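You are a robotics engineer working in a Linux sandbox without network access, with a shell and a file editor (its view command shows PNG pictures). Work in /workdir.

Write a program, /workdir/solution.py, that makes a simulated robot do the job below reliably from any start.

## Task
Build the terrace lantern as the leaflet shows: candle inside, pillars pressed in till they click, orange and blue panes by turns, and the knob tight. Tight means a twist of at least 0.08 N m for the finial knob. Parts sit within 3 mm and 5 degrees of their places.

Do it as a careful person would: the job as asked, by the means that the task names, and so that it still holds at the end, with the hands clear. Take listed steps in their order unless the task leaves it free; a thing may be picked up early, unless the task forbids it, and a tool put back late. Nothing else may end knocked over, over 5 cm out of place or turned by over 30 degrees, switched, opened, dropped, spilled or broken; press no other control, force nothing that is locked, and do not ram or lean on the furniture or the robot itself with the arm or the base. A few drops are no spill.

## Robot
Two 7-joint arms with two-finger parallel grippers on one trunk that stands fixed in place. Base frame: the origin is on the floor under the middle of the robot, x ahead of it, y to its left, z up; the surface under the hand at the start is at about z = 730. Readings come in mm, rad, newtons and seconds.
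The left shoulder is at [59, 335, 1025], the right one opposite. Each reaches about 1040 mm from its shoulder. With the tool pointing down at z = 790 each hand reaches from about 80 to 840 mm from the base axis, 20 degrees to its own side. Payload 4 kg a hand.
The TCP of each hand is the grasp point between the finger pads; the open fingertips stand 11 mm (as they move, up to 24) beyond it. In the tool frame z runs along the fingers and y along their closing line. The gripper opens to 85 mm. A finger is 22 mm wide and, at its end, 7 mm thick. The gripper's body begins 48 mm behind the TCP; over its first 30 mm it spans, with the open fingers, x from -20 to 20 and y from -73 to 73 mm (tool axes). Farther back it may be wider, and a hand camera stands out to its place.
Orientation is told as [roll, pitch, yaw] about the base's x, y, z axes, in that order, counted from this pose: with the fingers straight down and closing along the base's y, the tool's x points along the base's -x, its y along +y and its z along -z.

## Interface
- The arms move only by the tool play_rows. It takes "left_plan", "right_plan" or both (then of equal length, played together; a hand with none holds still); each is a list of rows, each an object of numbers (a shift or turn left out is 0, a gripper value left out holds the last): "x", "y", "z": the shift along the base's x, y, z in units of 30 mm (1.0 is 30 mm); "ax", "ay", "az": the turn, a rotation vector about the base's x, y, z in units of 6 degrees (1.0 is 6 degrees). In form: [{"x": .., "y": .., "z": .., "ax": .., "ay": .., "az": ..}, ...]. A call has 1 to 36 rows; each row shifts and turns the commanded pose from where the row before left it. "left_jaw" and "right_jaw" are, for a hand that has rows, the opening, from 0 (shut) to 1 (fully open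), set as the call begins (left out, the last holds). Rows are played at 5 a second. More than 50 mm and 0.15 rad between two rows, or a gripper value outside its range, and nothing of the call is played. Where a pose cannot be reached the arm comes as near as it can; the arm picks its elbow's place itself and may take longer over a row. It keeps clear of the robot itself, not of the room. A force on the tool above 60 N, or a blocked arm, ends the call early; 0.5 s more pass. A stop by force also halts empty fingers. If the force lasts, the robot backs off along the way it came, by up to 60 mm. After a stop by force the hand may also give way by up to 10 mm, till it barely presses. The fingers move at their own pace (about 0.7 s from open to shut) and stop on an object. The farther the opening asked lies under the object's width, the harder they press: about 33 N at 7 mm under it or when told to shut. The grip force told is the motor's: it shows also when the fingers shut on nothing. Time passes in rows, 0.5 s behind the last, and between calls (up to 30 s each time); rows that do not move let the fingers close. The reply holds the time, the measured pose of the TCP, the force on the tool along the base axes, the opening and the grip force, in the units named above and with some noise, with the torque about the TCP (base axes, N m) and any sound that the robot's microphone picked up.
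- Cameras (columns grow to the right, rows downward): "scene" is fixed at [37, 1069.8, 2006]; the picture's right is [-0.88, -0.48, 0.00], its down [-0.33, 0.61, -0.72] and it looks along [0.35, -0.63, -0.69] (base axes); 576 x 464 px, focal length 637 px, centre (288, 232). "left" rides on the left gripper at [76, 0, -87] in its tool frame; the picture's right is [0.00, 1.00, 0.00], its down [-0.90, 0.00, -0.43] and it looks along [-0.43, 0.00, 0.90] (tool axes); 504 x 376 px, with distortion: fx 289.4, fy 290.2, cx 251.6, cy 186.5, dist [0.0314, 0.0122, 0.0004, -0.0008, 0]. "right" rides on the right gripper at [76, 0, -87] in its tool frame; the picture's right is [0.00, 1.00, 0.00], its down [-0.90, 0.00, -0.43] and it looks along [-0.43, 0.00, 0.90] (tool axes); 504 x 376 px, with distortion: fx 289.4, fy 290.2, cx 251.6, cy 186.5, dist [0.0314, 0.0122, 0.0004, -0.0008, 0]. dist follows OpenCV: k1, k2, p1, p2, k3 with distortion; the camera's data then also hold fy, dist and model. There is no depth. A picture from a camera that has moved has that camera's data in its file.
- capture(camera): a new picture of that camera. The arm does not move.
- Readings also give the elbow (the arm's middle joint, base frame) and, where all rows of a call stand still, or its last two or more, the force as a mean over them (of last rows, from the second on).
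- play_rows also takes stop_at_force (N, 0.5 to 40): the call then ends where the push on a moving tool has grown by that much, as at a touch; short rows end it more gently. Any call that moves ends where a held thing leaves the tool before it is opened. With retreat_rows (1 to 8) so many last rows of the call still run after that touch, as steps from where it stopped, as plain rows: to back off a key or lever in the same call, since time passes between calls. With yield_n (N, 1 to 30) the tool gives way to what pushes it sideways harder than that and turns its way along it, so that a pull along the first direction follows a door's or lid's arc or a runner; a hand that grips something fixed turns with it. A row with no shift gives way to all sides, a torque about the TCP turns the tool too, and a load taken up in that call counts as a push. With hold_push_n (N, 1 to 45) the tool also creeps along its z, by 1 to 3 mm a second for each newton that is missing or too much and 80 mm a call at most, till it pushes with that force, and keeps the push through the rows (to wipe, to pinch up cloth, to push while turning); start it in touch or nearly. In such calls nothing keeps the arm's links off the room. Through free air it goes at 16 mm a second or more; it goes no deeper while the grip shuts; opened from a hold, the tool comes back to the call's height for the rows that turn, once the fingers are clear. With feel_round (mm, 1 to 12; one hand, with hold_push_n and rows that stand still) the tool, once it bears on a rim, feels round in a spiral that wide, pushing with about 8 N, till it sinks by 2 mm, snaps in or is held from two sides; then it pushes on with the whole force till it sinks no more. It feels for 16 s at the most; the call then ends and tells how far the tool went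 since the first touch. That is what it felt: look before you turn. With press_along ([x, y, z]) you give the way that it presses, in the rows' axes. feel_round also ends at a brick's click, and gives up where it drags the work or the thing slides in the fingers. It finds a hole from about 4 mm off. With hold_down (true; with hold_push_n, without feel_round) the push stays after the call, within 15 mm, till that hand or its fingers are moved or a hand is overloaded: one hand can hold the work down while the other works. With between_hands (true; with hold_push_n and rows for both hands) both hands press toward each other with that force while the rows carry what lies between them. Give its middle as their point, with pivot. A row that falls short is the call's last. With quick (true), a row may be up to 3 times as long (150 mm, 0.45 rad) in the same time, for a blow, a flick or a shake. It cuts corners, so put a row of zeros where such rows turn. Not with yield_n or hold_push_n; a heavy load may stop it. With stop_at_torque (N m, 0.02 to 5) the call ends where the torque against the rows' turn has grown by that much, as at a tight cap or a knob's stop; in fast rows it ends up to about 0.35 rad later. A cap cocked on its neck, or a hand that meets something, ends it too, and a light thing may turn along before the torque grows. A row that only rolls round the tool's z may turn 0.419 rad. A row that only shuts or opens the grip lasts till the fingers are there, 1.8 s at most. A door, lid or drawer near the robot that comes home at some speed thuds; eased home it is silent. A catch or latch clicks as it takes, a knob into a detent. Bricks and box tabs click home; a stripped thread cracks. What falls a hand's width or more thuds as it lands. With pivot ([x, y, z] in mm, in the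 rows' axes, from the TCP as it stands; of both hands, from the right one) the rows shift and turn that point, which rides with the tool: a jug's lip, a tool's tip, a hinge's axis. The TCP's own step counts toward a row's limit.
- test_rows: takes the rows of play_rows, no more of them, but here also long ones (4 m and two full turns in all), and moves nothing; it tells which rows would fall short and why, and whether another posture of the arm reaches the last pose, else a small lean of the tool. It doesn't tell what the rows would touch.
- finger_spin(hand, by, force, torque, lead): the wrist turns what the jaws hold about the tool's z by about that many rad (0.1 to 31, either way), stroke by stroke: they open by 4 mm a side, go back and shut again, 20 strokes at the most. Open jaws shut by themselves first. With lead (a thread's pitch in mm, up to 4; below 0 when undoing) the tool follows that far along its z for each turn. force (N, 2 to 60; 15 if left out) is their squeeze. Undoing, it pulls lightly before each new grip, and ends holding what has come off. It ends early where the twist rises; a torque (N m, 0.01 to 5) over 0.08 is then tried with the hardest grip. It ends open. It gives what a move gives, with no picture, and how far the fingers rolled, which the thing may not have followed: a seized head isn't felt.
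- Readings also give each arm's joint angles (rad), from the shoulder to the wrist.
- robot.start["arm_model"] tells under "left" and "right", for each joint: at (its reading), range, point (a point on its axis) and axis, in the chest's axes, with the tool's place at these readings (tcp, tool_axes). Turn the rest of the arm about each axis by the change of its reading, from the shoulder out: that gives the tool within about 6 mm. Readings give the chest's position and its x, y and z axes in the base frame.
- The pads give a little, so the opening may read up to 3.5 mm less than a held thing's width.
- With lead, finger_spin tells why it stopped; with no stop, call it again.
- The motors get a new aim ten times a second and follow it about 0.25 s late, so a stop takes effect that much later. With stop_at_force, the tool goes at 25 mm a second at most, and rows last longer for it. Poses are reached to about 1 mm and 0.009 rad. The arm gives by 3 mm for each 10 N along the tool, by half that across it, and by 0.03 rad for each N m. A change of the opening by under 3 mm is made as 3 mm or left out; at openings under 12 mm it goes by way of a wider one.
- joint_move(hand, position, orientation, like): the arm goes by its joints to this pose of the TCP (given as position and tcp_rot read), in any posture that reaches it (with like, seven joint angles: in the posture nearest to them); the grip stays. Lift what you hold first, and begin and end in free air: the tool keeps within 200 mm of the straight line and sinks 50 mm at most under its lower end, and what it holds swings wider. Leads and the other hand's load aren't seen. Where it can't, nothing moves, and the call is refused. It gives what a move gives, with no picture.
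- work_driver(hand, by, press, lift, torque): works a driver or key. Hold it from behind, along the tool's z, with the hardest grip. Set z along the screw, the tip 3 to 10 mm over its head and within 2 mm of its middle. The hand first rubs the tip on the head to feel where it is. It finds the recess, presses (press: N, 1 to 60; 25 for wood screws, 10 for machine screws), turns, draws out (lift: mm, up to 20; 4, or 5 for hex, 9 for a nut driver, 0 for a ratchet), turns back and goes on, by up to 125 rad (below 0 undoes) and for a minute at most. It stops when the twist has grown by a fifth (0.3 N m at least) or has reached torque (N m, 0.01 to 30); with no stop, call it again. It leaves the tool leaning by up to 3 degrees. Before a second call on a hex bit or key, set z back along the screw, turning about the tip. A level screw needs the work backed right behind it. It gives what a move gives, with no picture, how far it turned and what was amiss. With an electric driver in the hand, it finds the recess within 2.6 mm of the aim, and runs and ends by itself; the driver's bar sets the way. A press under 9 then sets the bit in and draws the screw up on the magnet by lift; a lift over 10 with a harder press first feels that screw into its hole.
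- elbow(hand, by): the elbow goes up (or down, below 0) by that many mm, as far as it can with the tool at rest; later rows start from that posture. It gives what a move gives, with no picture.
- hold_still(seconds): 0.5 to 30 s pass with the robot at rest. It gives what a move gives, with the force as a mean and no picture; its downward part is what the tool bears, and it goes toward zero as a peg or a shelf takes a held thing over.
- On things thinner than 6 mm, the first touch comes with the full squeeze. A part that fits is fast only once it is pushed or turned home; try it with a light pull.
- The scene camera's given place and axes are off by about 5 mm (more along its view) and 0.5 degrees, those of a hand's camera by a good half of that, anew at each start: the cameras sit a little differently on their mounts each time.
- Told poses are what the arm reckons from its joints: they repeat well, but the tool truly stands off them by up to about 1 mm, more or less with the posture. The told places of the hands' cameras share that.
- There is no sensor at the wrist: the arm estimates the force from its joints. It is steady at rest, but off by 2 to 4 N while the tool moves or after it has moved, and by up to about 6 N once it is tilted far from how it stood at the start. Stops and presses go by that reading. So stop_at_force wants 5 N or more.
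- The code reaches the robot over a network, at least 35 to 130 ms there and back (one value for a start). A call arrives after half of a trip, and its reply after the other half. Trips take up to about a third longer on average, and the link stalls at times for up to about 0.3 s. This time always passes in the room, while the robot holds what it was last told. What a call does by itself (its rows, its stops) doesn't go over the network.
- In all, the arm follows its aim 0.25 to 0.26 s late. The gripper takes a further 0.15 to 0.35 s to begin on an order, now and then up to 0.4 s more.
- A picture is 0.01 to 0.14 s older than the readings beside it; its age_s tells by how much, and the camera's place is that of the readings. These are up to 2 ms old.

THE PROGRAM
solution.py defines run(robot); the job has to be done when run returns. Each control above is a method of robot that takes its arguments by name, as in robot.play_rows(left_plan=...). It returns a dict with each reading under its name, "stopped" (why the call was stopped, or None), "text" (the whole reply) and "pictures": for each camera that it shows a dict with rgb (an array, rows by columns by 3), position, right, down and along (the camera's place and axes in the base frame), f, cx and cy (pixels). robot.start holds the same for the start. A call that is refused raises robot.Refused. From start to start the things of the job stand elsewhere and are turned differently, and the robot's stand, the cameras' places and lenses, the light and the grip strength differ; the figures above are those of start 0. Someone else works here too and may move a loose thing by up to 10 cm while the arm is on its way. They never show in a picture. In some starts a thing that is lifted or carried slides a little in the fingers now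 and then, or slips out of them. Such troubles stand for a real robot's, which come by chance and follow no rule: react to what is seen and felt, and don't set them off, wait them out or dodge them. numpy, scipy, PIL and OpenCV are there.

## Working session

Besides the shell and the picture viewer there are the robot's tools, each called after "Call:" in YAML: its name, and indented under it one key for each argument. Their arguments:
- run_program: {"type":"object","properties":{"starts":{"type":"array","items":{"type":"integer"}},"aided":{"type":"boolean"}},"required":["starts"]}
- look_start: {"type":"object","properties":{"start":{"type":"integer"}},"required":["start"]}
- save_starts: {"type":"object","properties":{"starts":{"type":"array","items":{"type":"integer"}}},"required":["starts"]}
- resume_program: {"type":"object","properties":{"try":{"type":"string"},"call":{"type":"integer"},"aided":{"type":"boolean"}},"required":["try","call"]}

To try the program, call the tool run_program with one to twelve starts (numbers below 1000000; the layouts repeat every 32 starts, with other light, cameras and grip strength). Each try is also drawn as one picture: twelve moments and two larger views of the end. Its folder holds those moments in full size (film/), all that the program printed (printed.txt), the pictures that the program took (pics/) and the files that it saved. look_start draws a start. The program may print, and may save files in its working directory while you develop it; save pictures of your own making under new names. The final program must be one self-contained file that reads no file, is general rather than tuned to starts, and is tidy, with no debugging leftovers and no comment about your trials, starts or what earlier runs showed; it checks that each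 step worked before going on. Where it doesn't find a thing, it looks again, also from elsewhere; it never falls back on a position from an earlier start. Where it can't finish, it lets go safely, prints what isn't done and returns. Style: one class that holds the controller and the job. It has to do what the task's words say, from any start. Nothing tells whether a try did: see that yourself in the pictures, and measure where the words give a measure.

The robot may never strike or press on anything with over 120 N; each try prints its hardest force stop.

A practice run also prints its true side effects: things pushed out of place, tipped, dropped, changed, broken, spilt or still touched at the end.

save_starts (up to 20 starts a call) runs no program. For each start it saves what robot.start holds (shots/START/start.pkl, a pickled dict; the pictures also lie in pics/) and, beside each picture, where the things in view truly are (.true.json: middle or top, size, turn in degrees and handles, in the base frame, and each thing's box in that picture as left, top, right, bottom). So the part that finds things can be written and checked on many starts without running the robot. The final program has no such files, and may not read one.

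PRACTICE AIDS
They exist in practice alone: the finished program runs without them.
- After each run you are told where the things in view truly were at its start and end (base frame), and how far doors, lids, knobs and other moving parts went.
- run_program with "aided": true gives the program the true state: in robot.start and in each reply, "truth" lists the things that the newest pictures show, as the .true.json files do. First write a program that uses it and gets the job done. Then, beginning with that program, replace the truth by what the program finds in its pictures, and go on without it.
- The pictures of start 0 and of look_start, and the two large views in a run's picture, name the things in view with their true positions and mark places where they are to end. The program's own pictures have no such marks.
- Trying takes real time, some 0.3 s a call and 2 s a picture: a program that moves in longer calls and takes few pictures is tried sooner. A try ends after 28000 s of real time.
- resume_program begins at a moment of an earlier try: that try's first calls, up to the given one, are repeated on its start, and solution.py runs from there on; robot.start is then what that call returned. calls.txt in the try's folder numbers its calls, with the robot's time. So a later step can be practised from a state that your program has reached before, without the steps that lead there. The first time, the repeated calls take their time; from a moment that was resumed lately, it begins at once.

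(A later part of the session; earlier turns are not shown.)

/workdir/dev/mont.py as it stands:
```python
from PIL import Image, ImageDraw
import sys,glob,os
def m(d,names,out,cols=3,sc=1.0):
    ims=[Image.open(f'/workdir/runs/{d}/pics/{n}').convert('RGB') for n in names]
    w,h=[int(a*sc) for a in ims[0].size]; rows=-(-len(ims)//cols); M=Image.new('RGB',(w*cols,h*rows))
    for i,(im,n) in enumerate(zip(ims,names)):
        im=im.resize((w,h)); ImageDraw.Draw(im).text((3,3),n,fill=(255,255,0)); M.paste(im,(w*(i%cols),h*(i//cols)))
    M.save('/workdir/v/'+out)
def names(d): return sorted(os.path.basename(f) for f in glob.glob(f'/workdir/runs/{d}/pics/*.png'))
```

```bash
cd /workdir && cat dev/q4.py
```

```text
    # ------------------------------------------------------------------ finding

    def overlook(self, point, distance=420):
        self.face(at(point, BOARD), CAMERA + distance * GAZE)
        return self.see()

    def find_base(self):
        for point in ((640, 60), (640, 260), (640, -140), (760, 60)):
            view = self.overlook(point)
            for base in self.search("base", [view]):
                if np.median(self.spot_sockets(view, base, 3)[1]) > 0.25:
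                    return altered(base, yaw=wrap(base.yaw, 60))
        raise Defeat("the base is not to be seen")

    def measure(self, base):
        """Looks at the base from two heights with the hand rolled both ways, to true the camera up."""
        views = []
        for distance, rolls in ((230, (100, -200)), (135, (200, -100))):
            if views:
                self.move((at(base.place, RIM) - distance * self.aim[1][:, 2], self.aim[1]))
            else:
                self.face(at(base.place, RIM), distance * UP)
            views.append(self.see())
            for degrees in rolls:
                self.roll(degrees)
                views.append(self.see())
        self.bases[self.hand] = self.calibrate(base, views)

    def lookouts(self, hand):
        """Points of the board at which a hand may look: its own half first."""
        return [self.bases[hand].place + [x, SIDES[hand] * y, 0] for x, y in LOOKOUTS]

    def glances(self, kind, near=None):
        """Views of the board from one place after another, till none is left."""
        points = [(self.hand, near - 60 * X), (self.hand, near + 60 * X)] if near is not None else []
        for share, hand in product((slice(0, 2), slice(2, 5)), self.hands):
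            points += [(hand, point) for point in self.lookouts(hand)[share]]
        for hand, point in points:
            with suppress(Stuck):
                self.use(hand)
                yield self.overlook(point)
        raise Defeat(f"the {kind} is not to be seen")

    def survey(self):
        """Finds the base, trues both cameras up on it, and finds all the parts."""
        base, views = self.find_base(), []
        for hand in HANDS:
            self.use(hand)
            self.measure(base)
            views += [self.overlook(point) for point in self.lookouts(hand)[:1 + (hand == "right")]]
        self.fixed.append(altered(self.bases["left"], pieces=base.pieces + CLEATS))
        for kind, rack in RACKS.items():
            glances = self.glances(kind)
            while not (racks := self.search(kind, views)[:3]):
                views.append(next(glances))
            contents = [self.unpack(found, views) for found in racks]
            best = np.argmax([min(part.score for part in parts) for parts in contents])
            self.fixed.append(altered(racks[best], pieces=rack.wood))
            self.loose += contents[best]
        for kind in ("roof", "cup", "candle", "cowl", "knob"):
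            found = self.spot(kind, views)
            self.loose.append(found[0] if found and found[0].score > 0.72 and not fallen(found[0]) else self.seek(kind))

    def spot(self, kind, views):
        return self.search(kind, [self.without(view, kind) for view in views])

    def seek(self, kind, near=None):
        """Looks for a kind of part all over the board, and makes sure of a find from close by."""
        for view in self.glances(kind, near):
            guesses = self.spot(kind, [view])
            while guesses:
                first = guesses[0]
                with suppress(Stuck):
                    views = [self.without(seen, kind) for seen in (view, self.overlook(first.place - 60 * X, 270))]
                    part = self.settle([guess for guess in guesses if apart(guess.place, first.place) < 25], views)
                    if part.score > 0.72:
                        return part
                guesses = [guess for guess in guesses[:6] if apart(guess.place, first.place) >= 25]

    def settle(self, guesses, views):
        """The best fit for a part that may have come to rest anyhow; lying on the board if that fits as well."""
        plain = max((self.fit(guess, views) for guess in guesses), key=lambda part: part.score)
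        ends = [plain] + [reverse(plain)] * int(plain.tilt > 60)
        fits = [self.fit(end, views) for end in ends]
        for end in ends:
            slack = np.maximum(end.slack, [0, 0, 20, 0, 15 * bool(end.tilt)])
            free = self.fit(altered(end, slack=slack), views, (20, 12, 8, 5, 3, 2.5))
            fits.append(altered(free, slack=end.slack, score=free.score - (0.06 if end.tilt else 0.25)))
        part = max(fits, key=lambda fit: fit.score)
        if part.kind == "candle" and fallen(part):
            wick = np.array(list(product([0], (-1, 0, 1), (27, 28, 29))))
            return max(part, reverse(part), key=lambda end: np.ptp(self.read(views[-1], "light", placed(end, wick))))
        return part

    # ------------------------------------------------------------------ handling

    def holds(self, plan):
        return abs(self.gap - plan.grip.width) < plan.grip.play

    def inspect(self, plan):
        """Looks at the plan's part from just above its grip. Returns it as it is seen there, or None."""
        part, yaw = plan.part, plan.part.yaw + plan.side
        place, axes = self.hold(plan, part, yaw, plan.lean)
        back = axes @ (CAMERA - plan.held) @ heading(yaw) if plan.grip.shown else 0.9 * (plan.lean - 25)
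        self.use(plan.hand)
        self.travel(place + 50 * UP - max(back, 0) * heading(yaw), axes, opening=plan.grip.opening)
        guesses = [altered(part, pieces=plan.grip.shown or part.pieces)]
        if part.slack[4]:
            guesses += [model(part.kind, at(part.place, height), 180, tilt) for height, tilt in KIT[part.kind][3]]
        views = [self.see()]
        seen = self.ranked(self.fit(guess, views, (8, 5, 3, 2.5)) for guess in guesses)
        return altered(seen[0], pieces=part.pieces, failed=part.failed) if seen else None

    def sight(self, plan, near=None):
        """Brings the knowledge of the plan's part up to date. True if it lies as the plan has it."""
        part, seen = plan.part, self.inspect(plan)
        self.loose = others(self.loose, part)
        self.loose.append(seen or self.seek(part.kind, part.place if near is None else near))
        if not seen:
            return False
        plan.part, plan.lean = seen, plan.lean + (part.tilt - seen.tilt) * heading(plan.side)[0]
        turned = abs(wrap(seen.yaw - part.yaw)) >= 15 or abs(seen.tilt - part.tilt) >= 12
        return apart(seen.place, part.place) < 8 and not turned

    def centre(self, place, axes, offset=np.zeros(3)):
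        """Trims the hand's place till the point at `offset` from it stands over where it would at that pose."""
        for _ in range(3):
            now, facing = self.pose()
            error = at(place + offset - now - facing @ axes.T @ offset, 0)
            if np.linalg.norm(error) < 0.35:
                return
            self.play([np.r_[0.7 * error, 0, 0, 0], STILL])

    def take(self, plan):
        """Comes down over a part and shuts the fingers on it."""
        part, grip = plan.part, plan.grip
        (place, axes), point = self.hold(plan, part, part.yaw + plan.side, plan.lean), placed(part, grip.height * UP)
        self.move((place + (corners(part)[:, 2].max() - point[2] + 22) * UP, axes), stride=25)
        self.centre(place, axes)
        self.lower(place[2] + grip.feel, force=8, stride=5)
        if grip.feel:
            self.lower(place[2] - grip.feel, stride=2)
        if self.pose()[0][2] > place[2] + 4:
            raise Trouble(f"something is in the way to the {part.kind}")
        self.grasp(max(grip.width - 12, 0))
        now, facing = self.pose()
        plan.held = (point - now) @ facing * [1, 0, 1]
        self.check(plan)

    def check(self, plan):
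        if not self.holds(plan):
            raise Trouble(f"the {plan.part.kind} is not in the fingers")

    def lift(self, plan):
        self.rise(self.aim[0][2] + 25, stride=6)
        self.rise(self.ceiling(plan.hang), stride=22)
        self.check(plan)

    def aim_at(self, plan):
        """Carries the part towards its goal, and returns the goal as this hand finds it."""
        goal, (yaw, lean) = plan.goal, plan.last
        rolled = lean < -25
        yaw, lean = (yaw + 180, -lean) if rolled else (yaw, lean)
        place = goal.place + self.bases[self.hand].place - self.bases["left"].place
        over = at(place - 35 * heading(yaw), max(self.ceiling(plan.hang), place[2]))
        if goal.rim and goal.kind in ("cowl", "knob"):
            self.travel(over - 0.9 * max(lean - 25, 0) * heading(yaw), tool(yaw, lean), plan.hang, stride=30)
            place = at(self.confirm(self.fixed[-1]), place[2])
        if rolled:
            self.travel(over, tool(yaw, lean), plan.hang, stride=30)
            self.flip()
        return altered(goal, place=place)

    def confirm(self, part):
        """Looks at a fitted part, and returns where it stands."""
        seen = self.fit(part, [self.see()])
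        if seen.score < 0.35:
            self.lose(part)
        return seen.place

    def lose(self, part):
        """Counts a part that has left the lantern as loose again, with all that came after it."""
        while any(part is other for other in self.fixed):
            self.loose.append(altered(self.fixed.pop(), rim=0.0))
        raise Trouble(f"the {part.kind} has left the lantern")

    def hand_over(self, plan):
        """Holds the part out upright, has the other hand take it, and draws back."""
        onward = plan.onward
        self.move(self.hold(plan, self.aim_at(plan), *plan.last))
        self.check(plan)
        self.hand = onward.hand
        try:
            onward.part = self.inspect(onward) or onward.part
            self.take(onward)
        except Trouble:
            self.grasp(onward.grip.opening)
            self.rise(self.aim[0][2] + 50, stride=15)
            self.park()
            raise
        finally:
            self.hand = plan.hand
        self.grasp(plan.grip.width + 16)
        self.go(self.aim[0] - 40 * self.aim[1][:, 2], stride=20)
        self.go(self.aim[0] + 130 * SIDES[self.hand] * Y)
        self.unflip()
        self.park()
        self.hand = onward.hand

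    def approach(self, plan, goal):
        """Brings the held part over its goal, and returns the pose in which the hand will set it down."""
        place, axes = self.hold(plan, goal, *plan.last)
        over = place + (goal.rim + 26) * UP
        if goal.rim and "pane" in goal.kind:
            aside = over - 7 * heading(goal.yaw) * np.sign(heading(goal.yaw)[0])
            self.travel(aside + 76 * UP, axes, plan.hang, stride=30)
            self.move((aside, axes), (over, axes), stride=20)
        else:
            self.travel(over, axes, plan.hang, stride=30)
        self.check(plan)
        return place, axes

    def put(self, plan):
        """Sets the held part down at its goal, and lets go of it once it is in its seat."""
        goal = self.aim_at(plan)
        place, axes = self.approach(plan, goal)
        dropped = goal.rim and plan.grip.drop
        if not (self.sink if dropped else self.set_down)(plan, goal, place, axes):
            raise Trouble(f"the {goal.kind} does not go into its seat")
        self.check(plan)
        self.release(plan)
        if dropped and not self.landed(plan, place):
            raise Trouble(f"the {goal.kind} has not dropped into its slot")

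    def set_down(self, plan, goal, place, axes):
        """Lowers the held part to its goal. True if it has come all the way."""
        if goal.rim and goal.kind == "knob":
            slide = self.slide(plan, 6)
            if np.linalg.norm(slide) > 2.7:
                plan.held, place = plan.held + slide @ axes, place - slide
                self.move((self.aim[0] - slide, axes))
        self.clicked = False
        if not self.lower(place[2] + goal.rim + 7, force=8, stride=5):
            self.centre(place, axes, goal.place - np.vstack(goal.pieces)[:, 2].max() * (not goal.tilt) * UP - place)
        self.lower(place[2] - 6, stride=3)
        if not goal.rim:
            return True
        entered = self.seat(plan, place[2])
        if goal.kind == "pillar" and (entered or self.pose()[0][2] < place[2]):
            return self.press(place[2])
        return entered

    def seat(self, plan, bottom):
        """True if a part that has been lowered till it bears is in its seat, or can be felt into it."""
        height, margin = self.pose()[0][2], plan.goal.rim / 2
        if height < bottom - 4:
            return False
        if height > bottom + margin:
            bottom += np.clip(-self.slide(plan)[2], 0, 40)
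        if height < bottom + margin:
            return True
        return self.probe(plan, bottom) if "pane" in plan.goal.kind else self.feel(plan, bottom)

    def slide(self, plan, sideways=0.6):
        """Sees how far the held part has slid in the fingers."""
        place, axes = self.pose()
        part = altered(plan.goal, place=place + axes @ plan.held - plan.grip.height * UP,
                       pieces=plan.grip.shown or plan.goal.pieces, slack=np.array([sideways, sideways, 12, 0, 0]))
        return self.fit(part, [self.see()], (22, 12, 6, 3, 2.5)).place - part.place

    def feel(self, plan, bottom):
        """Slides a round part about on the rim of its seat till it sinks in. True if it is in."""
        start = self.pose()[0]
        level = max(start[2] - 0.6 * plan.goal.rim, bottom + plan.goal.rim / 2)
        for shift in (2.5, -2.5, 0):
            self.play([STILL] * 2, hold_push_n=8, feel_round=4, press_along=[0, 0, -1])
            caught = "held from two sides" in self.state["text"]
            self.lower(bottom - 6, stride=3)
            if not caught and self.pose()[0][2] > level:
                self.rise(start[2] + 3, stride=4)
                self.go(start + shift * heading(plan.last[0]) + 3 * UP, stride=4)
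                self.lower(bottom - 6, stride=3)
            if caught or self.pose()[0][2] < level:
                return self.pose()[0][2] > bottom - 4
        return False

    def probe(self, plan, bottom):
        """Draws a pane lightly across its slot, at one place after another. True once it sinks in."""
        start, axes = self.pose()[0], frame(plan.goal.yaw, 0)
        sweep = np.outer([0, 0.7, 1.4, 2.1, 0.7, 0, -0.7, -1.4, -2.1, -0.7, 0], axes[:, 0]) - 1.5 * UP
        offsets = [(0, 1.5), (1.5, 0.5), (0, 3), (1.5, -1.2), (1.5, 2.4), (0, 4.5), (0, 0.7), (1.5, -3), (0, 6)]
        for across, along in [(0, 0)] + [side * np.array(offset) for offset in offsets for side in (1, -1)]:
            spot = start + axes @ [across, along, 0]
            path = np.vstack([self.aim[0], at(self.aim[0], start[2] + 2.5), [spot + 2.5 * UP] * 2, spot + sweep])
            self.play([np.r_[step, 0, 0, 0] for step in np.diff(path, axis=0)], touching=True)
            self.lower(bottom - 6, stride=3)
            if self.pose()[0][2] < start[2] - 0.6 * plan.goal.rim:
                return True
        return False

    def sink(self, plan, goal, place, axes):
        """Sets the foot of a pane held by its edges into its slot: by sight across the slot, by touch along it."""
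        ways, across = frame(plan.last[0], 0), 0.0
        self.lower(place[2] + goal.rim + 8, stride=3)
        for shift, along in product((0, 0.8, -0.8), (0, -1, 1, -2, 2, -0.5, 0.5, -3, 3)):
            for _ in range(6):
                self.centre(place + ways @ [across - 1.3, along, 0], axes)
                error = self.stray(plan, goal)
                across = np.clip((self.pose()[0] - place) @ ways[:, 0] - error, -8, 8)
                if abs(error + 1.3) < 1.2:
                    break
            else:
                return False
            self.centre(place + ways @ [across + shift, along, 0], axes)
            self.lower(place[2] + plan.grip.drop - 6, stride=1.5)
            if self.pose()[0][2] < place[2] + (goal.rim + plan.grip.drop) / 2:
                return True
            self.rise(self.aim[0][2] + 7, stride=5)
        return False

    def stray(self, plan, goal):
        """Sees how far the held pane's bright foot is off its dark slot, whose far wall shows as a lighter band."""
        view, (place, axes), yaw = self.see(), self.pose(), plan.last[0]
        offsets = np.arange(-9, 12, 0.2)
        strip = offsets[:, None, None] * heading(yaw) + np.linspace(-17, 17, 18)[:, None] * heading(yaw + 90)
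        foot, wall = (self.read(view, "bright", at(goal.place, z) + strip).mean(axis=1)
                      for z in ((place + axes @ plan.held)[2] - plan.grip.height - 52, RIM))
        edge = offsets[np.argmin(gaussian_filter1d(foot, 3, order=1))]
        band = offsets[np.argmax(gaussian_filter1d(wall, 2) * (np.abs(offsets - 4.3) < 2))]
        return (edge - 1.5) - (band - 3.9)

    def press(self, height):
        """Presses a held pillar down, harder and harder. True once it has clicked."""
        for force in (16, 24, 32):
            if not self.clicked:
                self.lower(height - 18, force, stride=2)
        return self.clicked

    def release(self, plan):
        self.grasp(min(plan.grip.opening, plan.grip.width + 14))
        self.rise(self.aim[0][2] + 30, stride=15)
        if plan.last[1] < -25:
            self.rise(self.ceiling(40))
            self.flip()

    def recover(self, plan):
        """Draws back after a mishap, and sets the part down where it was taken from if it is still held."""
        if not self.holds(plan):
            self.grasp(plan.grip.opening)
        with suppress(Trouble):
            self.rise(self.ceiling(plan.hang), stride=15)
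            self.unflip()
            if self.holds(plan):
                place, axes = self.hold(plan, plan.part, plan.part.yaw + plan.side, plan.lean)
                self.travel(place + 45 * UP, axes, plan.hang, stride=30)
                self.lower(BOARD, stride=3)
                self.grasp(plan.grip.opening)
        if self.holds(plan):
            raise Defeat(f"the {plan.part.kind} can be neither fitted nor put back")

    def landed(self, plan, where):
        """True if a part that has left the fingers over its seat has dropped into it, and needs no pressing."""
        goal = plan.goal
        if not goal.rim or goal.kind == "pillar" or apart(where, goal.place) > 40:
            return False
        self.face(goal.place, CAMERA + 200 * GAZE)
        guesses, margin = ([goal, altered(goal, pieces=PANE_TOP)], 6) if "pane" in goal.kind else ([goal], 4)
        views = [self.see()]
        fits = self.ranked(self.fit(guess, views, (8, 5, 3, 2.5)) for guess in guesses)
        return any(apart(seen.place, goal.place) < margin and abs(seen.yaw - goal.yaw) < 5 for seen in fits)

    def carry(self, plan):
        """Carries a plan out, unless its part turns out to lie otherwise."""
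        try:
            if self.sight(plan):
                self.bring(plan)
        except Trouble:
            plan.part.failed += ((plan.hand, plan.part.yaw + plan.side),)
            raise

    def bring(self, plan):
        """Takes a part to the plan's goal; after a mishap, finds out where the part is."""
        leg = plan
        try:
            self.take(plan)
            self.lift(plan)
            if plan.onward:
                self.hand_over(plan)
                leg = plan.onward
            self.put(leg)
        except Trouble:
            where, held = self.pose()[0], self.holds(leg)
            self.recover(leg)
            if held or not self.landed(leg, where):
                self.sight(plan, where)
                raise
        self.loose = others(self.loose, plan.part)
        (self.fixed if leg.goal.rim else self.loose).append(leg.goal)

    # ------------------------------------------------------------------ the job

    def twist(self, centre):
        """The torque on the hand about the upright line through a point, in N m."""
        arm = (self.pose()[0] - centre) / 1000
        return self.state[self.hand + "_ft_torque"][2] + np.cross(arm, self.state[self.hand + "_force"])[2]

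    def tighten(self):
        """Screws the knob down, stroke by stroke, till it bears a twist."""
        cowl, knob = self.fixed[-2:]
        hand, lean, first, last = self.stroke(knob)
        axes, held = tool(first, lean), [-2, 0, self.fingertip(24) - 9]
        self.use(hand)
        self.travel(knob.place - axes @ held + 40 * UP, axes, opening=60)
        centre = at(self.confirm(cowl), knob.place[2])
        place = centre - axes @ held
        self.move((place + 30 * UP, axes), opening=38)
        if self.lower(place[2], force=8):
            raise Trouble("the knob does not stand on its stud")
        strokes = []
        for _ in range(int(THREAD / (first - last)) + 28):
            strokes.append(self.wind(knob, centre, first - last))
            angles, twists = zip(*strokes)
            if sum(angles) > THREAD and np.mean(twists[-6:]) > 0.15 or len(angles) > 12 and max(angles[-5:]) < 30:
                return
            self.move((place, axes))
        raise Defeat("the knob does not get tight")

    def wind(self, knob, centre, degrees):
        """Turns the knob by one stroke and comes back. Returns how far the hand got, and the twist that it met."""
        self.grasp(12)
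        if self.gap < 20:
            self.lose(knob)
        start = bearing(self.aim[1][:, 1])
        self.go(self.aim[0] - 2 * UP, touching=True)
        self.swing(centre, -degrees, 8, touching=True, stop_at_torque=TWIST)
        stopped = bool(self.state["stopped"])
        self.play([STILL], touching=True)
        twist = self.twist(centre)
        self.grasp(38)
        twist -= self.twist(centre)
        angle = wrap(start - bearing(self.aim[1][:, 1]))
        if angle > 20:
            self.swing(centre, angle, 20, quick=True)
        return angle, TWIST if stopped else twist

    def goals(self):
        """The parts as they are to stand, in the leaflet's order, and the farther ones of a kind first."""
        base = self.bases["left"]
        goals = [seated(kind, base.place) for kind in ("cup", "candle")]
        goals += [seated("pillar", socket) for socket in sorted(self.sockets(base), key=lambda socket: -socket[0])]
        for kind, angles in (("orange pane", (0, 120, 240)), ("blue pane", (60, 300, 180))):
            goals += [seated(kind, base.place + APOTHEM * heading(yaw), yaw) for yaw in base.yaw + np.array(angles)]
        return goals + [seated(kind, base.place, base.yaw) for kind in ("roof", "cowl", "knob")]

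    def missing(self, goals):
        return [goal for goal in goals if not any(goal is part for part in self.fixed)]

    def review(self, kind):
        """Looks anew at a part that cannot be brought from where it seemed to lie."""
        part = max((part for part in self.loose if part.kind == kind), key=fallen)
        self.loose = others(self.loose, part)
        self.loose.append(self.seek(kind, part.place))
        raise Trouble(f"there is no clear way to bring the {kind}")

    def build(self, goals):
        """Works through the goals, and chooses anew after each mishap."""
        mishaps = 0
        for _ in range(60):
            try:
                if not self.missing(goals):
                    return self.tighten()
                self.carry(self.next_move(self.missing(goals)) or self.review(self.missing(goals)[0].kind))
            except Trouble:
                mishaps += 1
                if mishaps == 10:
                    raise
        raise Defeat("the parts do not stay in their places")

    def leave(self):
        """Sets down what the hand may still hold, and takes it clear."""
        with suppress(Trouble, self.robot.Refused):
            if self.gap > 1.5 and self.state[self.hand + "_grip_force"] > 8:
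                self.lower(BOARD, stride=3)
        with suppress(Trouble, self.robot.Refused):
            self.grasp(min(self.gap + 14, 85))
            self.rise(self.ceiling(40))
            self.unflip()
            self.park()

    def run(self):
        goals = []
        try:
            for self.hand in reversed(HANDS):
                self.flip()
                if self.hand == "right":
                    self.park()
            self.survey()
            goals = self.goals()
            self.build(goals)
        except Exception as reason:
            left = [goal.kind for goal in self.missing(goals)] + ["tightening the knob"] if goals else ["everything"]
            print(f"Not done: {', '.join(left)} ({reason}).")
        self.leave()


def run(robot):
    Lantern(robot).run()
```

```bash
cd /workdir && ls runs/039_start343 runs/039_start343/film; python3 -c "
import sys; sys.path.insert(0,'dev')
from mont import *
n=names('039_start343'); print(n[-24:])
"; tail -75 runs/039_start343/calls.txt | cut -c1-200
```

```text
runs/039_start343:
calls.txt
film
film.png
pics
printed.txt
solution.py

runs/039_start343/film:
00_0s.png
01_25s.png
02_80s.png
03_102s.png
04_130s.png
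05_183s.png
06_231s.png
07_322s.png
08_397s.png
09_492s.png
10_674s.png
11_716s.png
['349_left.png', '366_left.png', '387_right.png', '406_left.png', '418_left.png', '429_left.png', '442_left.png', '446_right.png', '456_right.png', '462_right.png', '474_left.png', '479_left.png', '481_left.png', '483_left.png', '486_left.png', '488_left.png', '491_right.png', '493_right.png', '496_left.png', '498_left.png', '500_left.png', '503_right.png', '505_right.png', '508_right.png']
387 596.0 s play_rows
388 596.9 s play_rows
389 598.9 s play_rows
390 600.3 s play_rows
391 601.8 s play_rows
392 603.1 s play_rows
393 606.3 s play_rows
394 607.2 s play_rows
395 608.9 s play_rows
396 609.0 s capture
397 614.0 s play_rows
398 617.8 s play_rows
399 619.4 s play_rows
400 619.4 s capture
401 620.6 s play_rows
402 621.6 s play_rows
403 622.5 s play_rows
404 623.5 s play_rows
405 625.5 s play_rows
406 626.6 s play_rows
407 628.2 s play_rows
408 630.6 s play_rows
409 632.3 s play_rows
410 632.4 s capture
411 633.4 s play_rows
412 637.0 s play_rows
413 638.0 s play_rows
414 639.0 s play_rows
415 639.0 s capture
416 640.0 s play_rows
417 641.4 s play_rows
418 642.4 s play_rows
419 643.3 s play_rows
420 644.3 s play_rows
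421 646.2 s play_rows
422 647.4 s play_rows
423 648.3 s play_rows
424 651.7 s play_rows
425 655.9 s play_rows
426 659.0 s play_rows
427 659.1 s capture
428 660.6 s play_rows
429 662.8 s play_rows
430 664.1 s play_rows
431 666.7 s play_rows
432 666.7 s capture
433 668.9 s play_rows
434 669.0 s capture
435 671.2 s play_rows
436 671.2 s capture
437 674.0 s play_rows
438 674.0 s capture
439 676.5 s play_rows
440 676.5 s capture
441 680.3 s play_rows
442 683.2 s play_rows
443 683.3 s capture
444 686.0 s play_rows
445 686.0 s capture
446 690.6 s play_rows
447 694.0 s play_rows
448 694.0 s capture
449 696.3 s play_rows
450 696.4 s capture
451 699.4 s play_rows
452 699.5 s capture
453 703.0 s play_rows
454 706.5 s play_rows
455 706.6 s capture
456 709.0 s play_rows
457 709.0 s capture
458 711.9 s play_rows
459 711.9 s capture
460 713.3 s play_rows
461 716.1 s play_rows
```

```bash
cd /workdir && python3 -c "
import sys; sys.path.insert(0,'dev')
from mont import *
n=names('039_start343'); m('039_start343', n[-17:-8], 'a.png', 3, 1.0); m('039_start343', n[-8:], 'b.png', 3, 1.0)
"; cat runs/039_start343/printed.txt
```

```text
Not done: knob, tightening the knob (the knob is not to be seen).
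```

View /workdir/v/b.png

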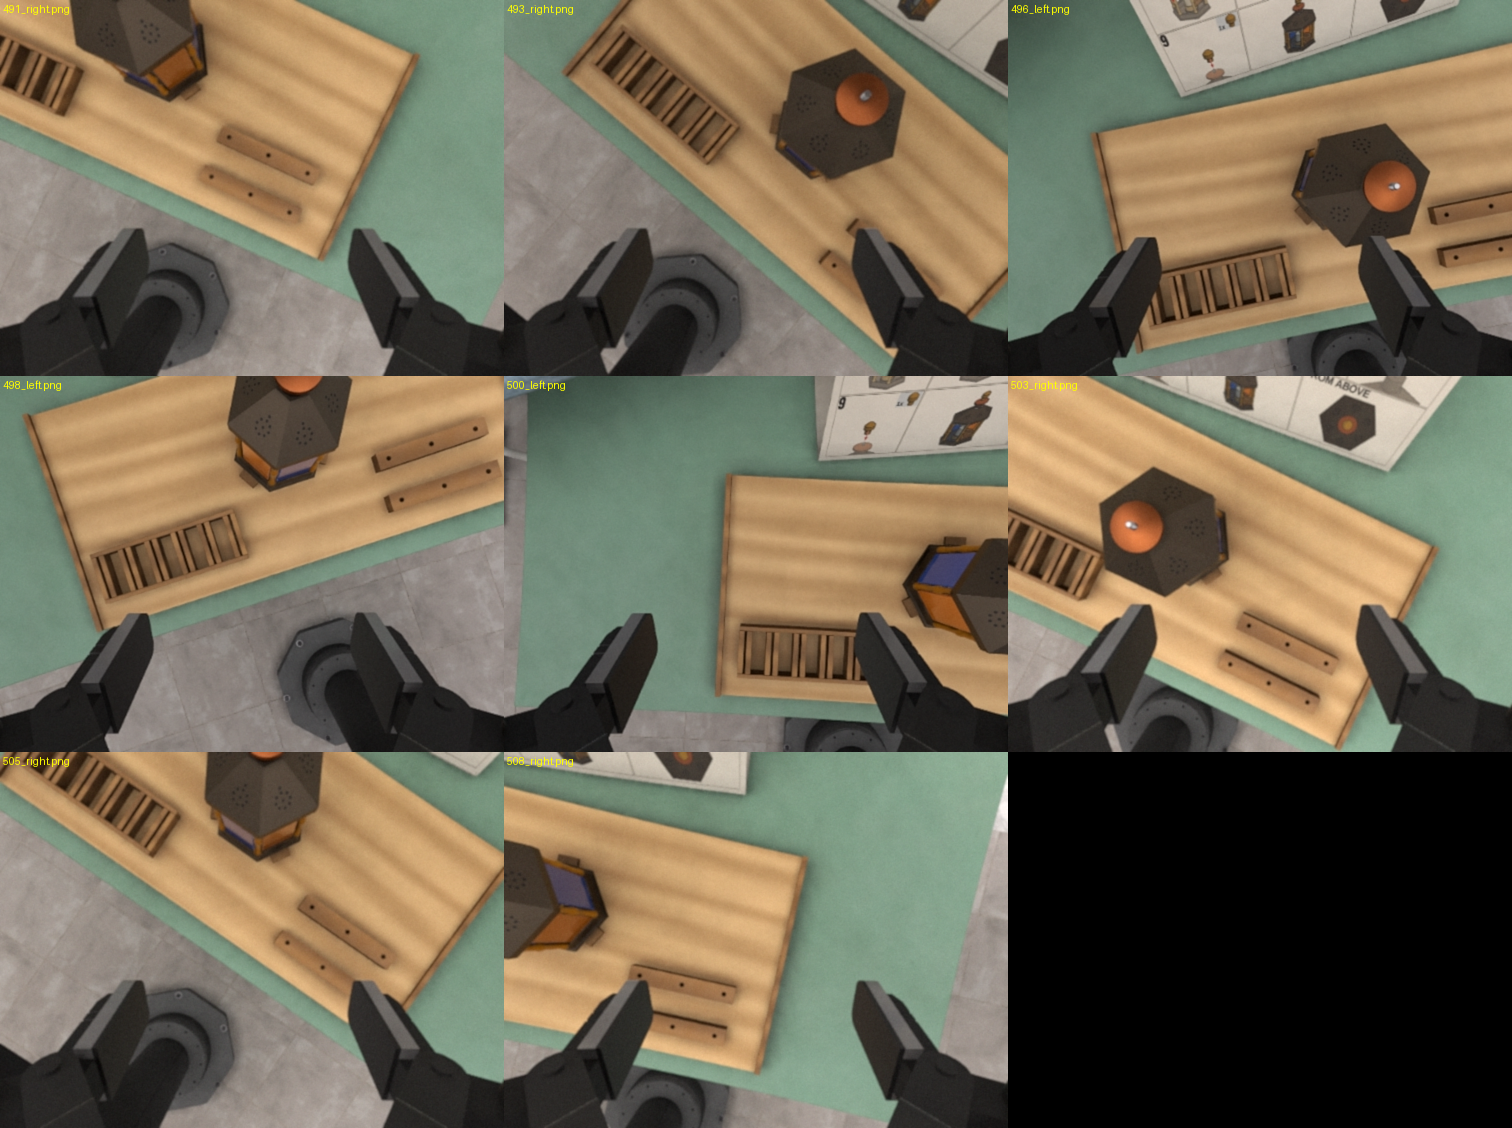

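View /workdir/runs/039_start343/film.png

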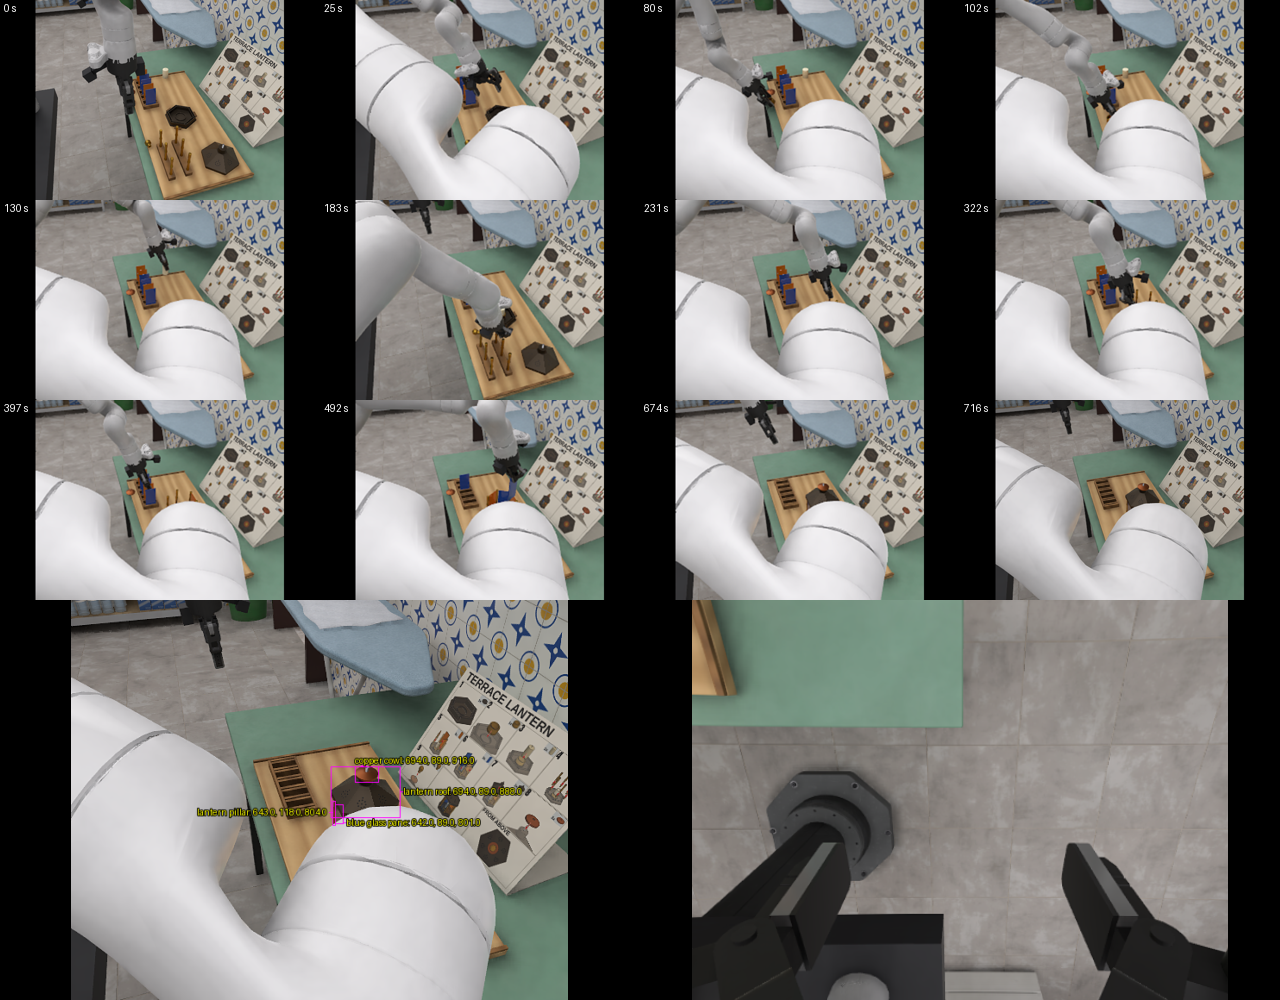

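View /workdir/v/a.png

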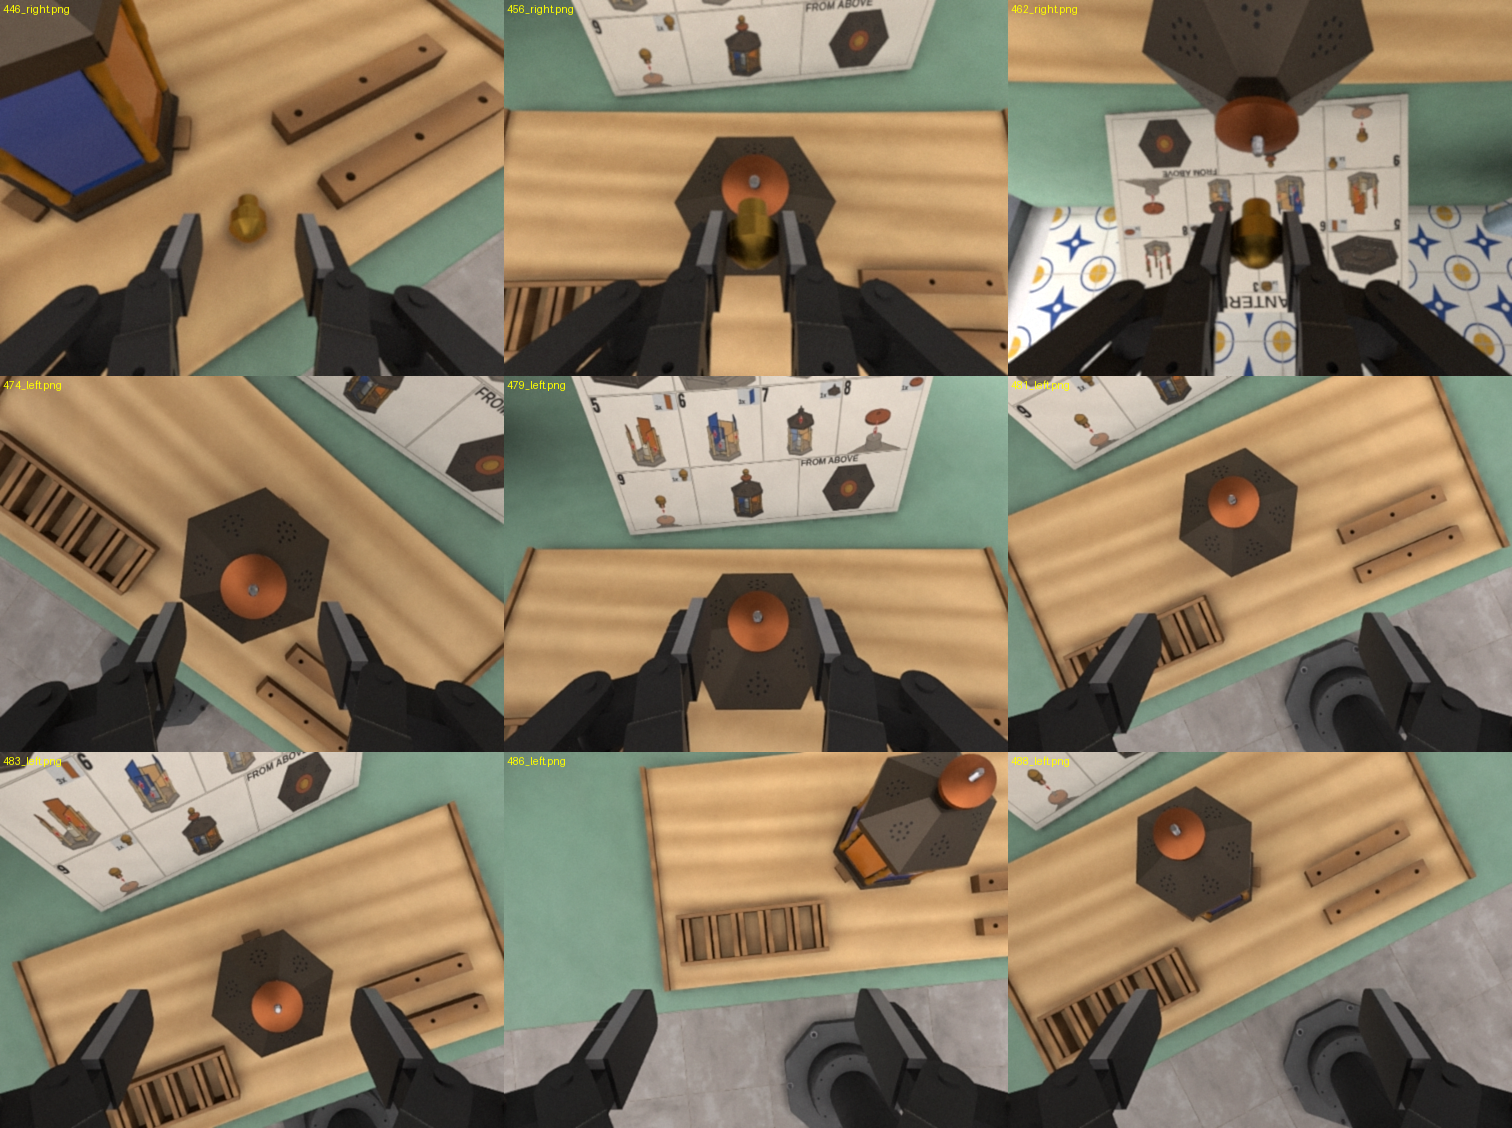

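```bash
cd /workdir && cat dev/q2.py
```

```text
    # ------------------------------------------------------------------ seeing

    @staticmethod
    def body(opening):
        """The hand as balls (x, y, z, radius) in the tool frame."""
        tip, side = Lantern.fingertip(opening), opening / 2
        finger = [(x, side + 4, tip - z, 5.5) for x in (-6, 6) for z in (5.5, 13, 21)]
        finger += [(0, side + 8, tip - 32, 13), (0, side + 12, tip - 46, 16)]
        finger += [(0, 40 + opening / 7, -60, 22), (0, 18, -72, 26)]
        balls = finger + [(x, -y, z, r) for x, y, z, r in finger]
        balls += [(0, 0, z, 43) for z in range(-105, -320, -35)]
        return np.array(balls + [(82, 0, -100, 30), (55, 25, -155, 30), (55, -25, -155, 30)], float)

    @staticmethod
    def fingertip(opening):
        """How far the fingertips stand beyond the TCP."""
        return np.interp(opening, [0, 24, 40, 46, 60, 85], [24, 23.6, 22.2, 21.3, 18.6, 11])

    def see(self):
        shot = self.robot.capture(camera=self.hand)["pictures"][self.hand]
        return self.develop(self.hand, shot, self.pose(), self.gap)

    def develop(self, hand, shot, pose, opening):
        """Turns a picture into maps of the kit's colours, which are judged against the board's wood."""
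        lens = np.array([[shot["f"], 0, shot["cx"]], [0, shot.get("fy", shot["f"]), shot["cy"]], [0, 0, 1]])
        bend = np.array(shot.get("dist", np.zeros(5)), float)
        rgb = cv2.GaussianBlur(cv2.undistort(shot["rgb"].astype(np.float32), lens, bend), (0, 0), 0.6)
        free = cv2.undistort(np.ones(rgb.shape[:2], np.float32), lens, bend)
        red, green, blue = (rgb[::3, ::3] + 1).reshape(-1, 3).T
        woody = (red > 1.08 * green) & (red < 1.5 * green) & (blue > 0.5 * green) & (blue < 0.88 * green) & (green > 80)
        if woody.mean() > 0.08 or hand not in self.wood:
            sample = np.c_[red, green, blue][woody] if woody.any() else np.array([[185, 150, 105]])
            self.wood[hand] = np.median(sample[sample[:, 1] >= np.percentile(sample[:, 1], 30)], axis=0)
        logs = np.log((rgb + 3) / (self.wood[hand] + 2)).astype(np.float32)
        light = logs[..., 1]
        warm, cool = logs[..., 0] - light, logs[..., 2] - light
        hue = warm + 0.12 * cool

        def ramp(value, low, high):
            return np.clip((value - low) / (high - low), 0, 1)

        maps = {
            "brass": ramp(cool, -0.08, -0.4) * ramp(hue, 0.23, 0.16),
            "orange": ramp(cool, 0, -0.15) * ramp(hue, 0.06, 0.16) * ramp(light, -1.3, -1),
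            "copper": ramp(hue, 0.08, 0.3) * ramp(cool, -0.75, -0.5),
            "blue": np.maximum(ramp(cool, 0.3, 0.6),
                               0.7 * ramp(cool, 0.08, 0.25) * ramp(warm, -0.36, -0.26) * ramp(light, -1, -0.8)),
            "wax": ramp(cool, 0.04, 0.17) * ramp(warm, -0.36, -0.26) * ramp(light, -0.6, -0.35),
            "dark": ramp(np.exp(logs[..., 0]), 0.7, 0.4) * ramp(cool, -0.25, -0.1) * ramp(cool, 0.55, 0.4),
            "light": np.exp(light),
            "bright": rgb.max(axis=2),
        }
        maps["glass"] = np.maximum(maps["orange"], maps["blue"])
        left, _, right = np.linalg.svd(np.c_[shot["right"], shot["down"], shot["along"]])
        place = np.array(shot["position"], float)
        view = SimpleNamespace(hand=hand, lens=lens, axes=left @ right, place=place, maps=maps)
        sphere = np.vstack([rings((1, 0), sides=12) @ turn(axis, 90) for axis in np.eye(3)])
        for *centre, radius in self.body(opening)[:20]:
            ball = centre + (radius + 2.5) * sphere
            ball[:, 1] = np.clip(ball[:, 1], *np.sort(np.sign(centre[1]) * np.array([opening / 2, 99])))
            cv2.fillConvexPoly(free, self.shadow(view, pose[0] + ball @ pose[1].T), 0)
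        view.free = (free > 0.99).astype(np.float32)
        return view

    def projection(self, view, mount=None):
        mount = self.mounts[view.hand] if mount is None else mount
        axes = view.axes @ Rotation.from_rotvec(mount[3:]).as_matrix()
        return view.lens @ axes.T @ np.c_[np.eye(3), -(view.place + view.axes @ mount[:3])]

    @staticmethod
    def project(matrix, points):
        seen = points @ matrix[:, :3].T + matrix[:, 3]
        return seen[..., :2] / np.maximum(seen[..., 2:], 1.0)

    @staticmethod
    def sample(image, pixels):
        return map_coordinates(image, [pixels[..., 1], pixels[..., 0]], order=1, mode="constant")

    def shadow(self, view, points):
        """The polygon that a convex body covers in a view."""
        return cv2.convexHull(np.round(self.project(self.projection(view), points)).astype(np.int32))

    def read(self, view, colour, points):
        """How strongly a colour shows at these points of the room."""
        return self.sample(view.maps[colour], self.project(self.projection(view), points))

    def outline(self, matrix, pieces, spacing):
        """Points of convex pieces that lie on their common silhouette, with its outward normals in the picture."""
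        flats = [self.project(matrix, piece).astype(np.float32) for piece in pieces]
        orders = [cv2.convexHull(flat, returnPoints=False)[:, 0] for flat in flats]
        points, normals = [], []
        for piece, flat, order in zip(pieces, flats, orders):
            loop = np.r_[order, order[0]]
            sides = np.diff(flat[loop], axis=0)
            ends = np.r_[0, np.cumsum(np.linalg.norm(sides, axis=1) + 1e-6)]
            marks = np.linspace(0, ends[-1], int(np.clip(ends[-1] / spacing, 16, 160)), endpoint=False) + 0.01
            side = np.minimum(np.searchsorted(ends, marks) - 1, len(sides) - 1)
            length = np.diff(ends)[side, None]
            share = (marks - ends[side])[:, None] / length
            mine = piece[loop[side]] * (1 - share) + piece[loop[side + 1]] * share
            outward = sides[side] @ np.array([[0, -1], [1, 0]]) / length
            keep = np.ones(len(mine), bool)
            for other, other_order in zip(flats, orders):
                if other is not flat:
                    probes = (self.project(matrix, mine) + 2 * outward).tolist()
                    keep &= [cv2.pointPolygonTest(other[other_order], probe, False) < 0 for probe in probes]
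            points.append(mine[keep])
            normals.append(outward[keep])
        return np.vstack(points), np.vstack(normals)

    def edges(self, view, part, span):
        """Where the part's colour ends near its expected outline: points, normals, offsets in pixels, strengths."""
        matrix = self.projection(view)
        points, normals = self.outline(matrix, [placed(part, piece) for piece in part.pieces], 2.5)
        offsets = np.arange(-span - 2, span + 2.1, 0.5)
        pixels = self.project(matrix, points)[:, None] + offsets[:, None] * normals[:, None]
        profile = self.sample(view.maps[part.colour], pixels)
        total = np.cumsum(np.c_[np.zeros(len(profile)), profile], axis=1)
        drop = (total[:, 4:-5] - total[:, :-9] - total[:, 9:] + total[:, 5:-4]) / 4
        best = np.argmax(drop * (1 - 0.5 * (offsets[4:-4] / span) ** 2), axis=1)
        window = np.maximum(drop, 0) ** 4 * (np.abs(np.arange(drop.shape[1]) - best[:, None]) <= 3) + 1e-12
        seen = self.sample(view.free, pixels).min(axis=1) > 0.99
        strength = np.clip(drop[np.arange(len(drop)), best], 0, 1)
        return SimpleNamespace(matrix=matrix, points=points[seen], normals=normals[seen], share=seen.mean(),
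                               offset=(window @ offsets[4:-4] / window.sum(axis=1))[seen], strength=strength[seen])

    def fit(self, guess, views, spans=(12, 8, 5, 3, 2.5)):
        """Moves a part till its outline lies on its colour's edges. Its score tells how much of the outline does."""
        part, moved, swell = altered(guess), np.zeros(5), 0.0
        prior = (np.r_[part.slack, 0.3] + 1e-6) ** -2.0
        for span in spans:
            rows, offsets, weights = [], [], []
            for view in views:
                edge = self.edges(view, part, span)
                pixels, arms = self.project(edge.matrix, edge.points), np.radians(edge.points - part.place)
                ways = X, Y, UP, np.cross(UP, arms), np.cross(heading(part.yaw + 90), arms)
                shifts = [(self.project(edge.matrix, edge.points + 1e-3 * way) - pixels) * 1e3 for way in ways]
                rows.append(np.c_[np.sum(shifts * edge.normals[None], axis=2).T, np.ones(len(arms))])
                offsets.append(edge.offset)
                weights.append(edge.strength ** 2)
            rows, offsets, weights = np.vstack(rows), np.concatenate(offsets), np.concatenate(weights)
            misfit = offsets - swell
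            for width in (span / 2, span / 4, 0.4 + span / 10):
                weighted = rows.T * weights / (1 + (misfit / width) ** 2)
                step = np.linalg.solve(weighted @ rows + np.diag(prior), weighted @ offsets - prior * np.r_[moved, 0])
                misfit = offsets - rows @ step
            moved, swell = moved + step[:5] * (part.slack > 0), step[5]
            part.place, part.yaw, part.tilt = guess.place + moved[:3], guess.yaw + moved[3], guess.tilt + moved[4]
        scores = []
        for view in views:
            edge = self.edges(view, part, 2.5)
            tolerance = max(1.3, 0.55 * view.lens[0, 0] / np.linalg.norm(part.place - view.place))
            hits = np.minimum(edge.strength / 0.35, 1) * (np.abs(edge.offset - np.clip(swell, -1, 1)) < tolerance)
            scores += [hits.mean()] if edge.share > 0.4 else []
        part.score = np.mean(sorted(scores)[-2:]) if scores else 0.0
        return part

    def without(self, view, kind):
        """A view with the known parts blanked out that could be taken for a kind of part."""
        colour, free = KIT[kind][0], view.free.copy()
        for part in self.loose + self.fixed:
            if part.kind not in RACKS and (part.colour == colour or {part.colour, colour} <= REDDISH):
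                for piece in part.pieces:
                    hull = self.shadow(view, placed(part, piece))
                    cv2.polylines(cv2.fillConvexPoly(free, hull, 0), [hull], True, 0, 2)
        return altered(view, free=free)

    def cover(self, part, views, width):
        """A map of the board: how much more of a part's colour shows if it stands there than round about."""
        probes = []
        for piece, (share, count) in product(part.pieces, ((0.75, 4 + 8 // len(part.pieces)), (0.3, 2))):
            middle = piece.mean(axis=0)
            probes += list(middle + share * (piece - middle)[np.linspace(0, len(piece) - 1, count, dtype=int)])
        total = np.zeros((*MAP_SIZE[::-1], 2), np.float32)
        for view in views:
            layer, matrix = np.dstack([view.maps[part.colour] * view.free, view.free]), self.projection(view)
            for point in placed(part, np.array(probes)):
                grid = np.c_[np.r_[MAP_CELL * X, 0], np.r_[MAP_CELL * Y, 0], np.r_[point, 1]]
                total += cv2.warpPerspective(layer, matrix @ grid, MAP_SIZE,
                                             flags=cv2.INTER_LINEAR | cv2.WARP_INVERSE_MAP)
        share = total[..., 0] / (total[..., 1] + len(probes) / 4)
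        return cv2.GaussianBlur(share, (0, 0), 0.8) - cv2.GaussianBlur(share, (0, 0), 0.7 * width / MAP_CELL)

    def search(self, kind, views):
        """The places at which a kind of thing shows in these views, best first."""
        _, pieces, period, rests = KIT[kind]
        width, guesses = max(np.ptp(np.vstack(pieces)[:, 1]), 16), []
        for height, tilt in rests:
            yaws = range(0, 360, 15) if tilt == 90 else [180] if tilt else range(0, period or 1, 10)
            twins = [0, 180] if tilt == 90 else [0, 30] if period == 60 else [0]
            covers = [self.cover(model(kind, at(MAP_CORNER, height), yaw, tilt), views, width) for yaw in yaws]
            cover, best_yaw = np.max(covers, axis=0), np.argmax(covers, axis=0)
            for _ in range(8 if width < 50 else 4):
                _, peak, _, (column, row) = cv2.minMaxLoc(cover)
                cv2.circle(cover, (column, row), int(max(18, 0.6 * width) / MAP_CELL), 0, -1)
                place = at(MAP_CORNER + MAP_CELL * np.array([column, row]), height)
                if peak > 0.1 and (not 0 < tilt < 60 or place[0] < self.bases["left"].place[0] - EDGE):
                    guesses += [model(kind, place, yaws[best_yaw[row, column]] + twin, tilt) for twin in twins]
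        if period == 60:
            guesses = [self.fit(guess, views, (30, 30, 20, 20, 12)) for guess in guesses]
        return self.ranked(self.fit(guess, views) for guess in guesses)

    @staticmethod
    def ranked(parts):
        """The believable ones of some fits, best first."""
        believable = (part for part in parts if part.score > 0.55 and not (part.slack[4] and part.tilt < 15))
        return sorted(believable, key=lambda part: -part.score)

    def unpack(self, rack, views):
        """The parts that stand in a rack; the bluest ones come last."""
        kinds, shown, seats, _ = RACKS[rack.kind]
        top = np.array(list(product([0], (-12, 0, 12), (42, 46, 50))))

        def blueness(seat):
            points = placed(rack, seat + top)
            return sum(self.sample((view.maps["blue"] - view.maps["orange"]) * view.free,
                                   self.project(self.projection(view), points)).sum() for view in views)

        parts = [model(kind, placed(rack, seat), rack.yaw) for kind, seat in zip(kinds, sorted(seats, key=blueness))]
        return [self.fit(altered(part, pieces=[shown]), views, (3,)) for part in parts]

    @staticmethod
    def sockets(base):
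        return np.array([at(base.place + RING * heading(base.yaw + 30 + 60 * k), RIM) for k in range(6)])

    def spot_sockets(self, view, base, span):
        """Pixels of the base's six sockets, each a dark hole in a lighter ring, and how plainly they show."""
        matrix, circle = self.projection(view), rings((1, 0))
        floor = np.median(self.read(view, "light", at(base.place, 749) + 32 * circle))
        light = np.minimum(view.maps["light"] / (floor + 1e-3), 1.3)
        pixels, plainness = [], []
        for socket in self.sockets(base):
            best = self.project(matrix, socket)
            ring = self.project(matrix, socket + 4.9 * circle) - best
            hole = self.project(matrix, socket + np.vstack([3.0 * circle, 1.5 * circle])) - best
            for stride, count in ((0.5, 2 * span), (0.1, 5)):
                tries = best + stride * np.array(list(product(range(-count, count + 1), repeat=2)))[:, None]
                contrast = self.sample(light, tries + ring).mean(1) - self.sample(light, tries + hole).mean(1)
                best = tries[contrast.argmax(), 0]
            pixels.append(best)
            plainness.append(contrast.max() * (self.sample(view.free, best + ring).min() > 0.99))
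        return np.array(pixels), np.array(plainness)

    def calibrate(self, base, views):
        """Finds how the camera sits on its hand, and where the base stands, from the sockets in several views."""
        def moved(change):
            return altered(base, place=base.place + at(change, 0), yaw=base.yaw + change[2])

        def misfit(unknown):
            sockets = self.sockets(moved(unknown[6:]))
            errors = [(self.project(self.projection(view, unknown[:6]), sockets) - pixels) * (plain[:, None] > 0.12)
                      for view, (pixels, plain) in zip(views, spots)]
            return np.r_[np.ravel(errors), unknown[:6] / [6, 6, 12, 0.02, 0.02, 0.02]]

        unknown = np.r_[self.mounts[self.hand], 0, 0, 0]
        for _ in range(2):
            spots = [self.spot_sockets(view, self.fit(base, [view]), 3) for view in views]
            result = least_squares(misfit, unknown, loss="soft_l1", x_scale="jac")
            unknown = result.x
            self.mounts[self.hand] = unknown[:6]
        if np.median(np.abs(result.fun)) > 0.8:
            raise Trouble("the base's sockets do not show plainly")
        return moved(unknown[6:])
```

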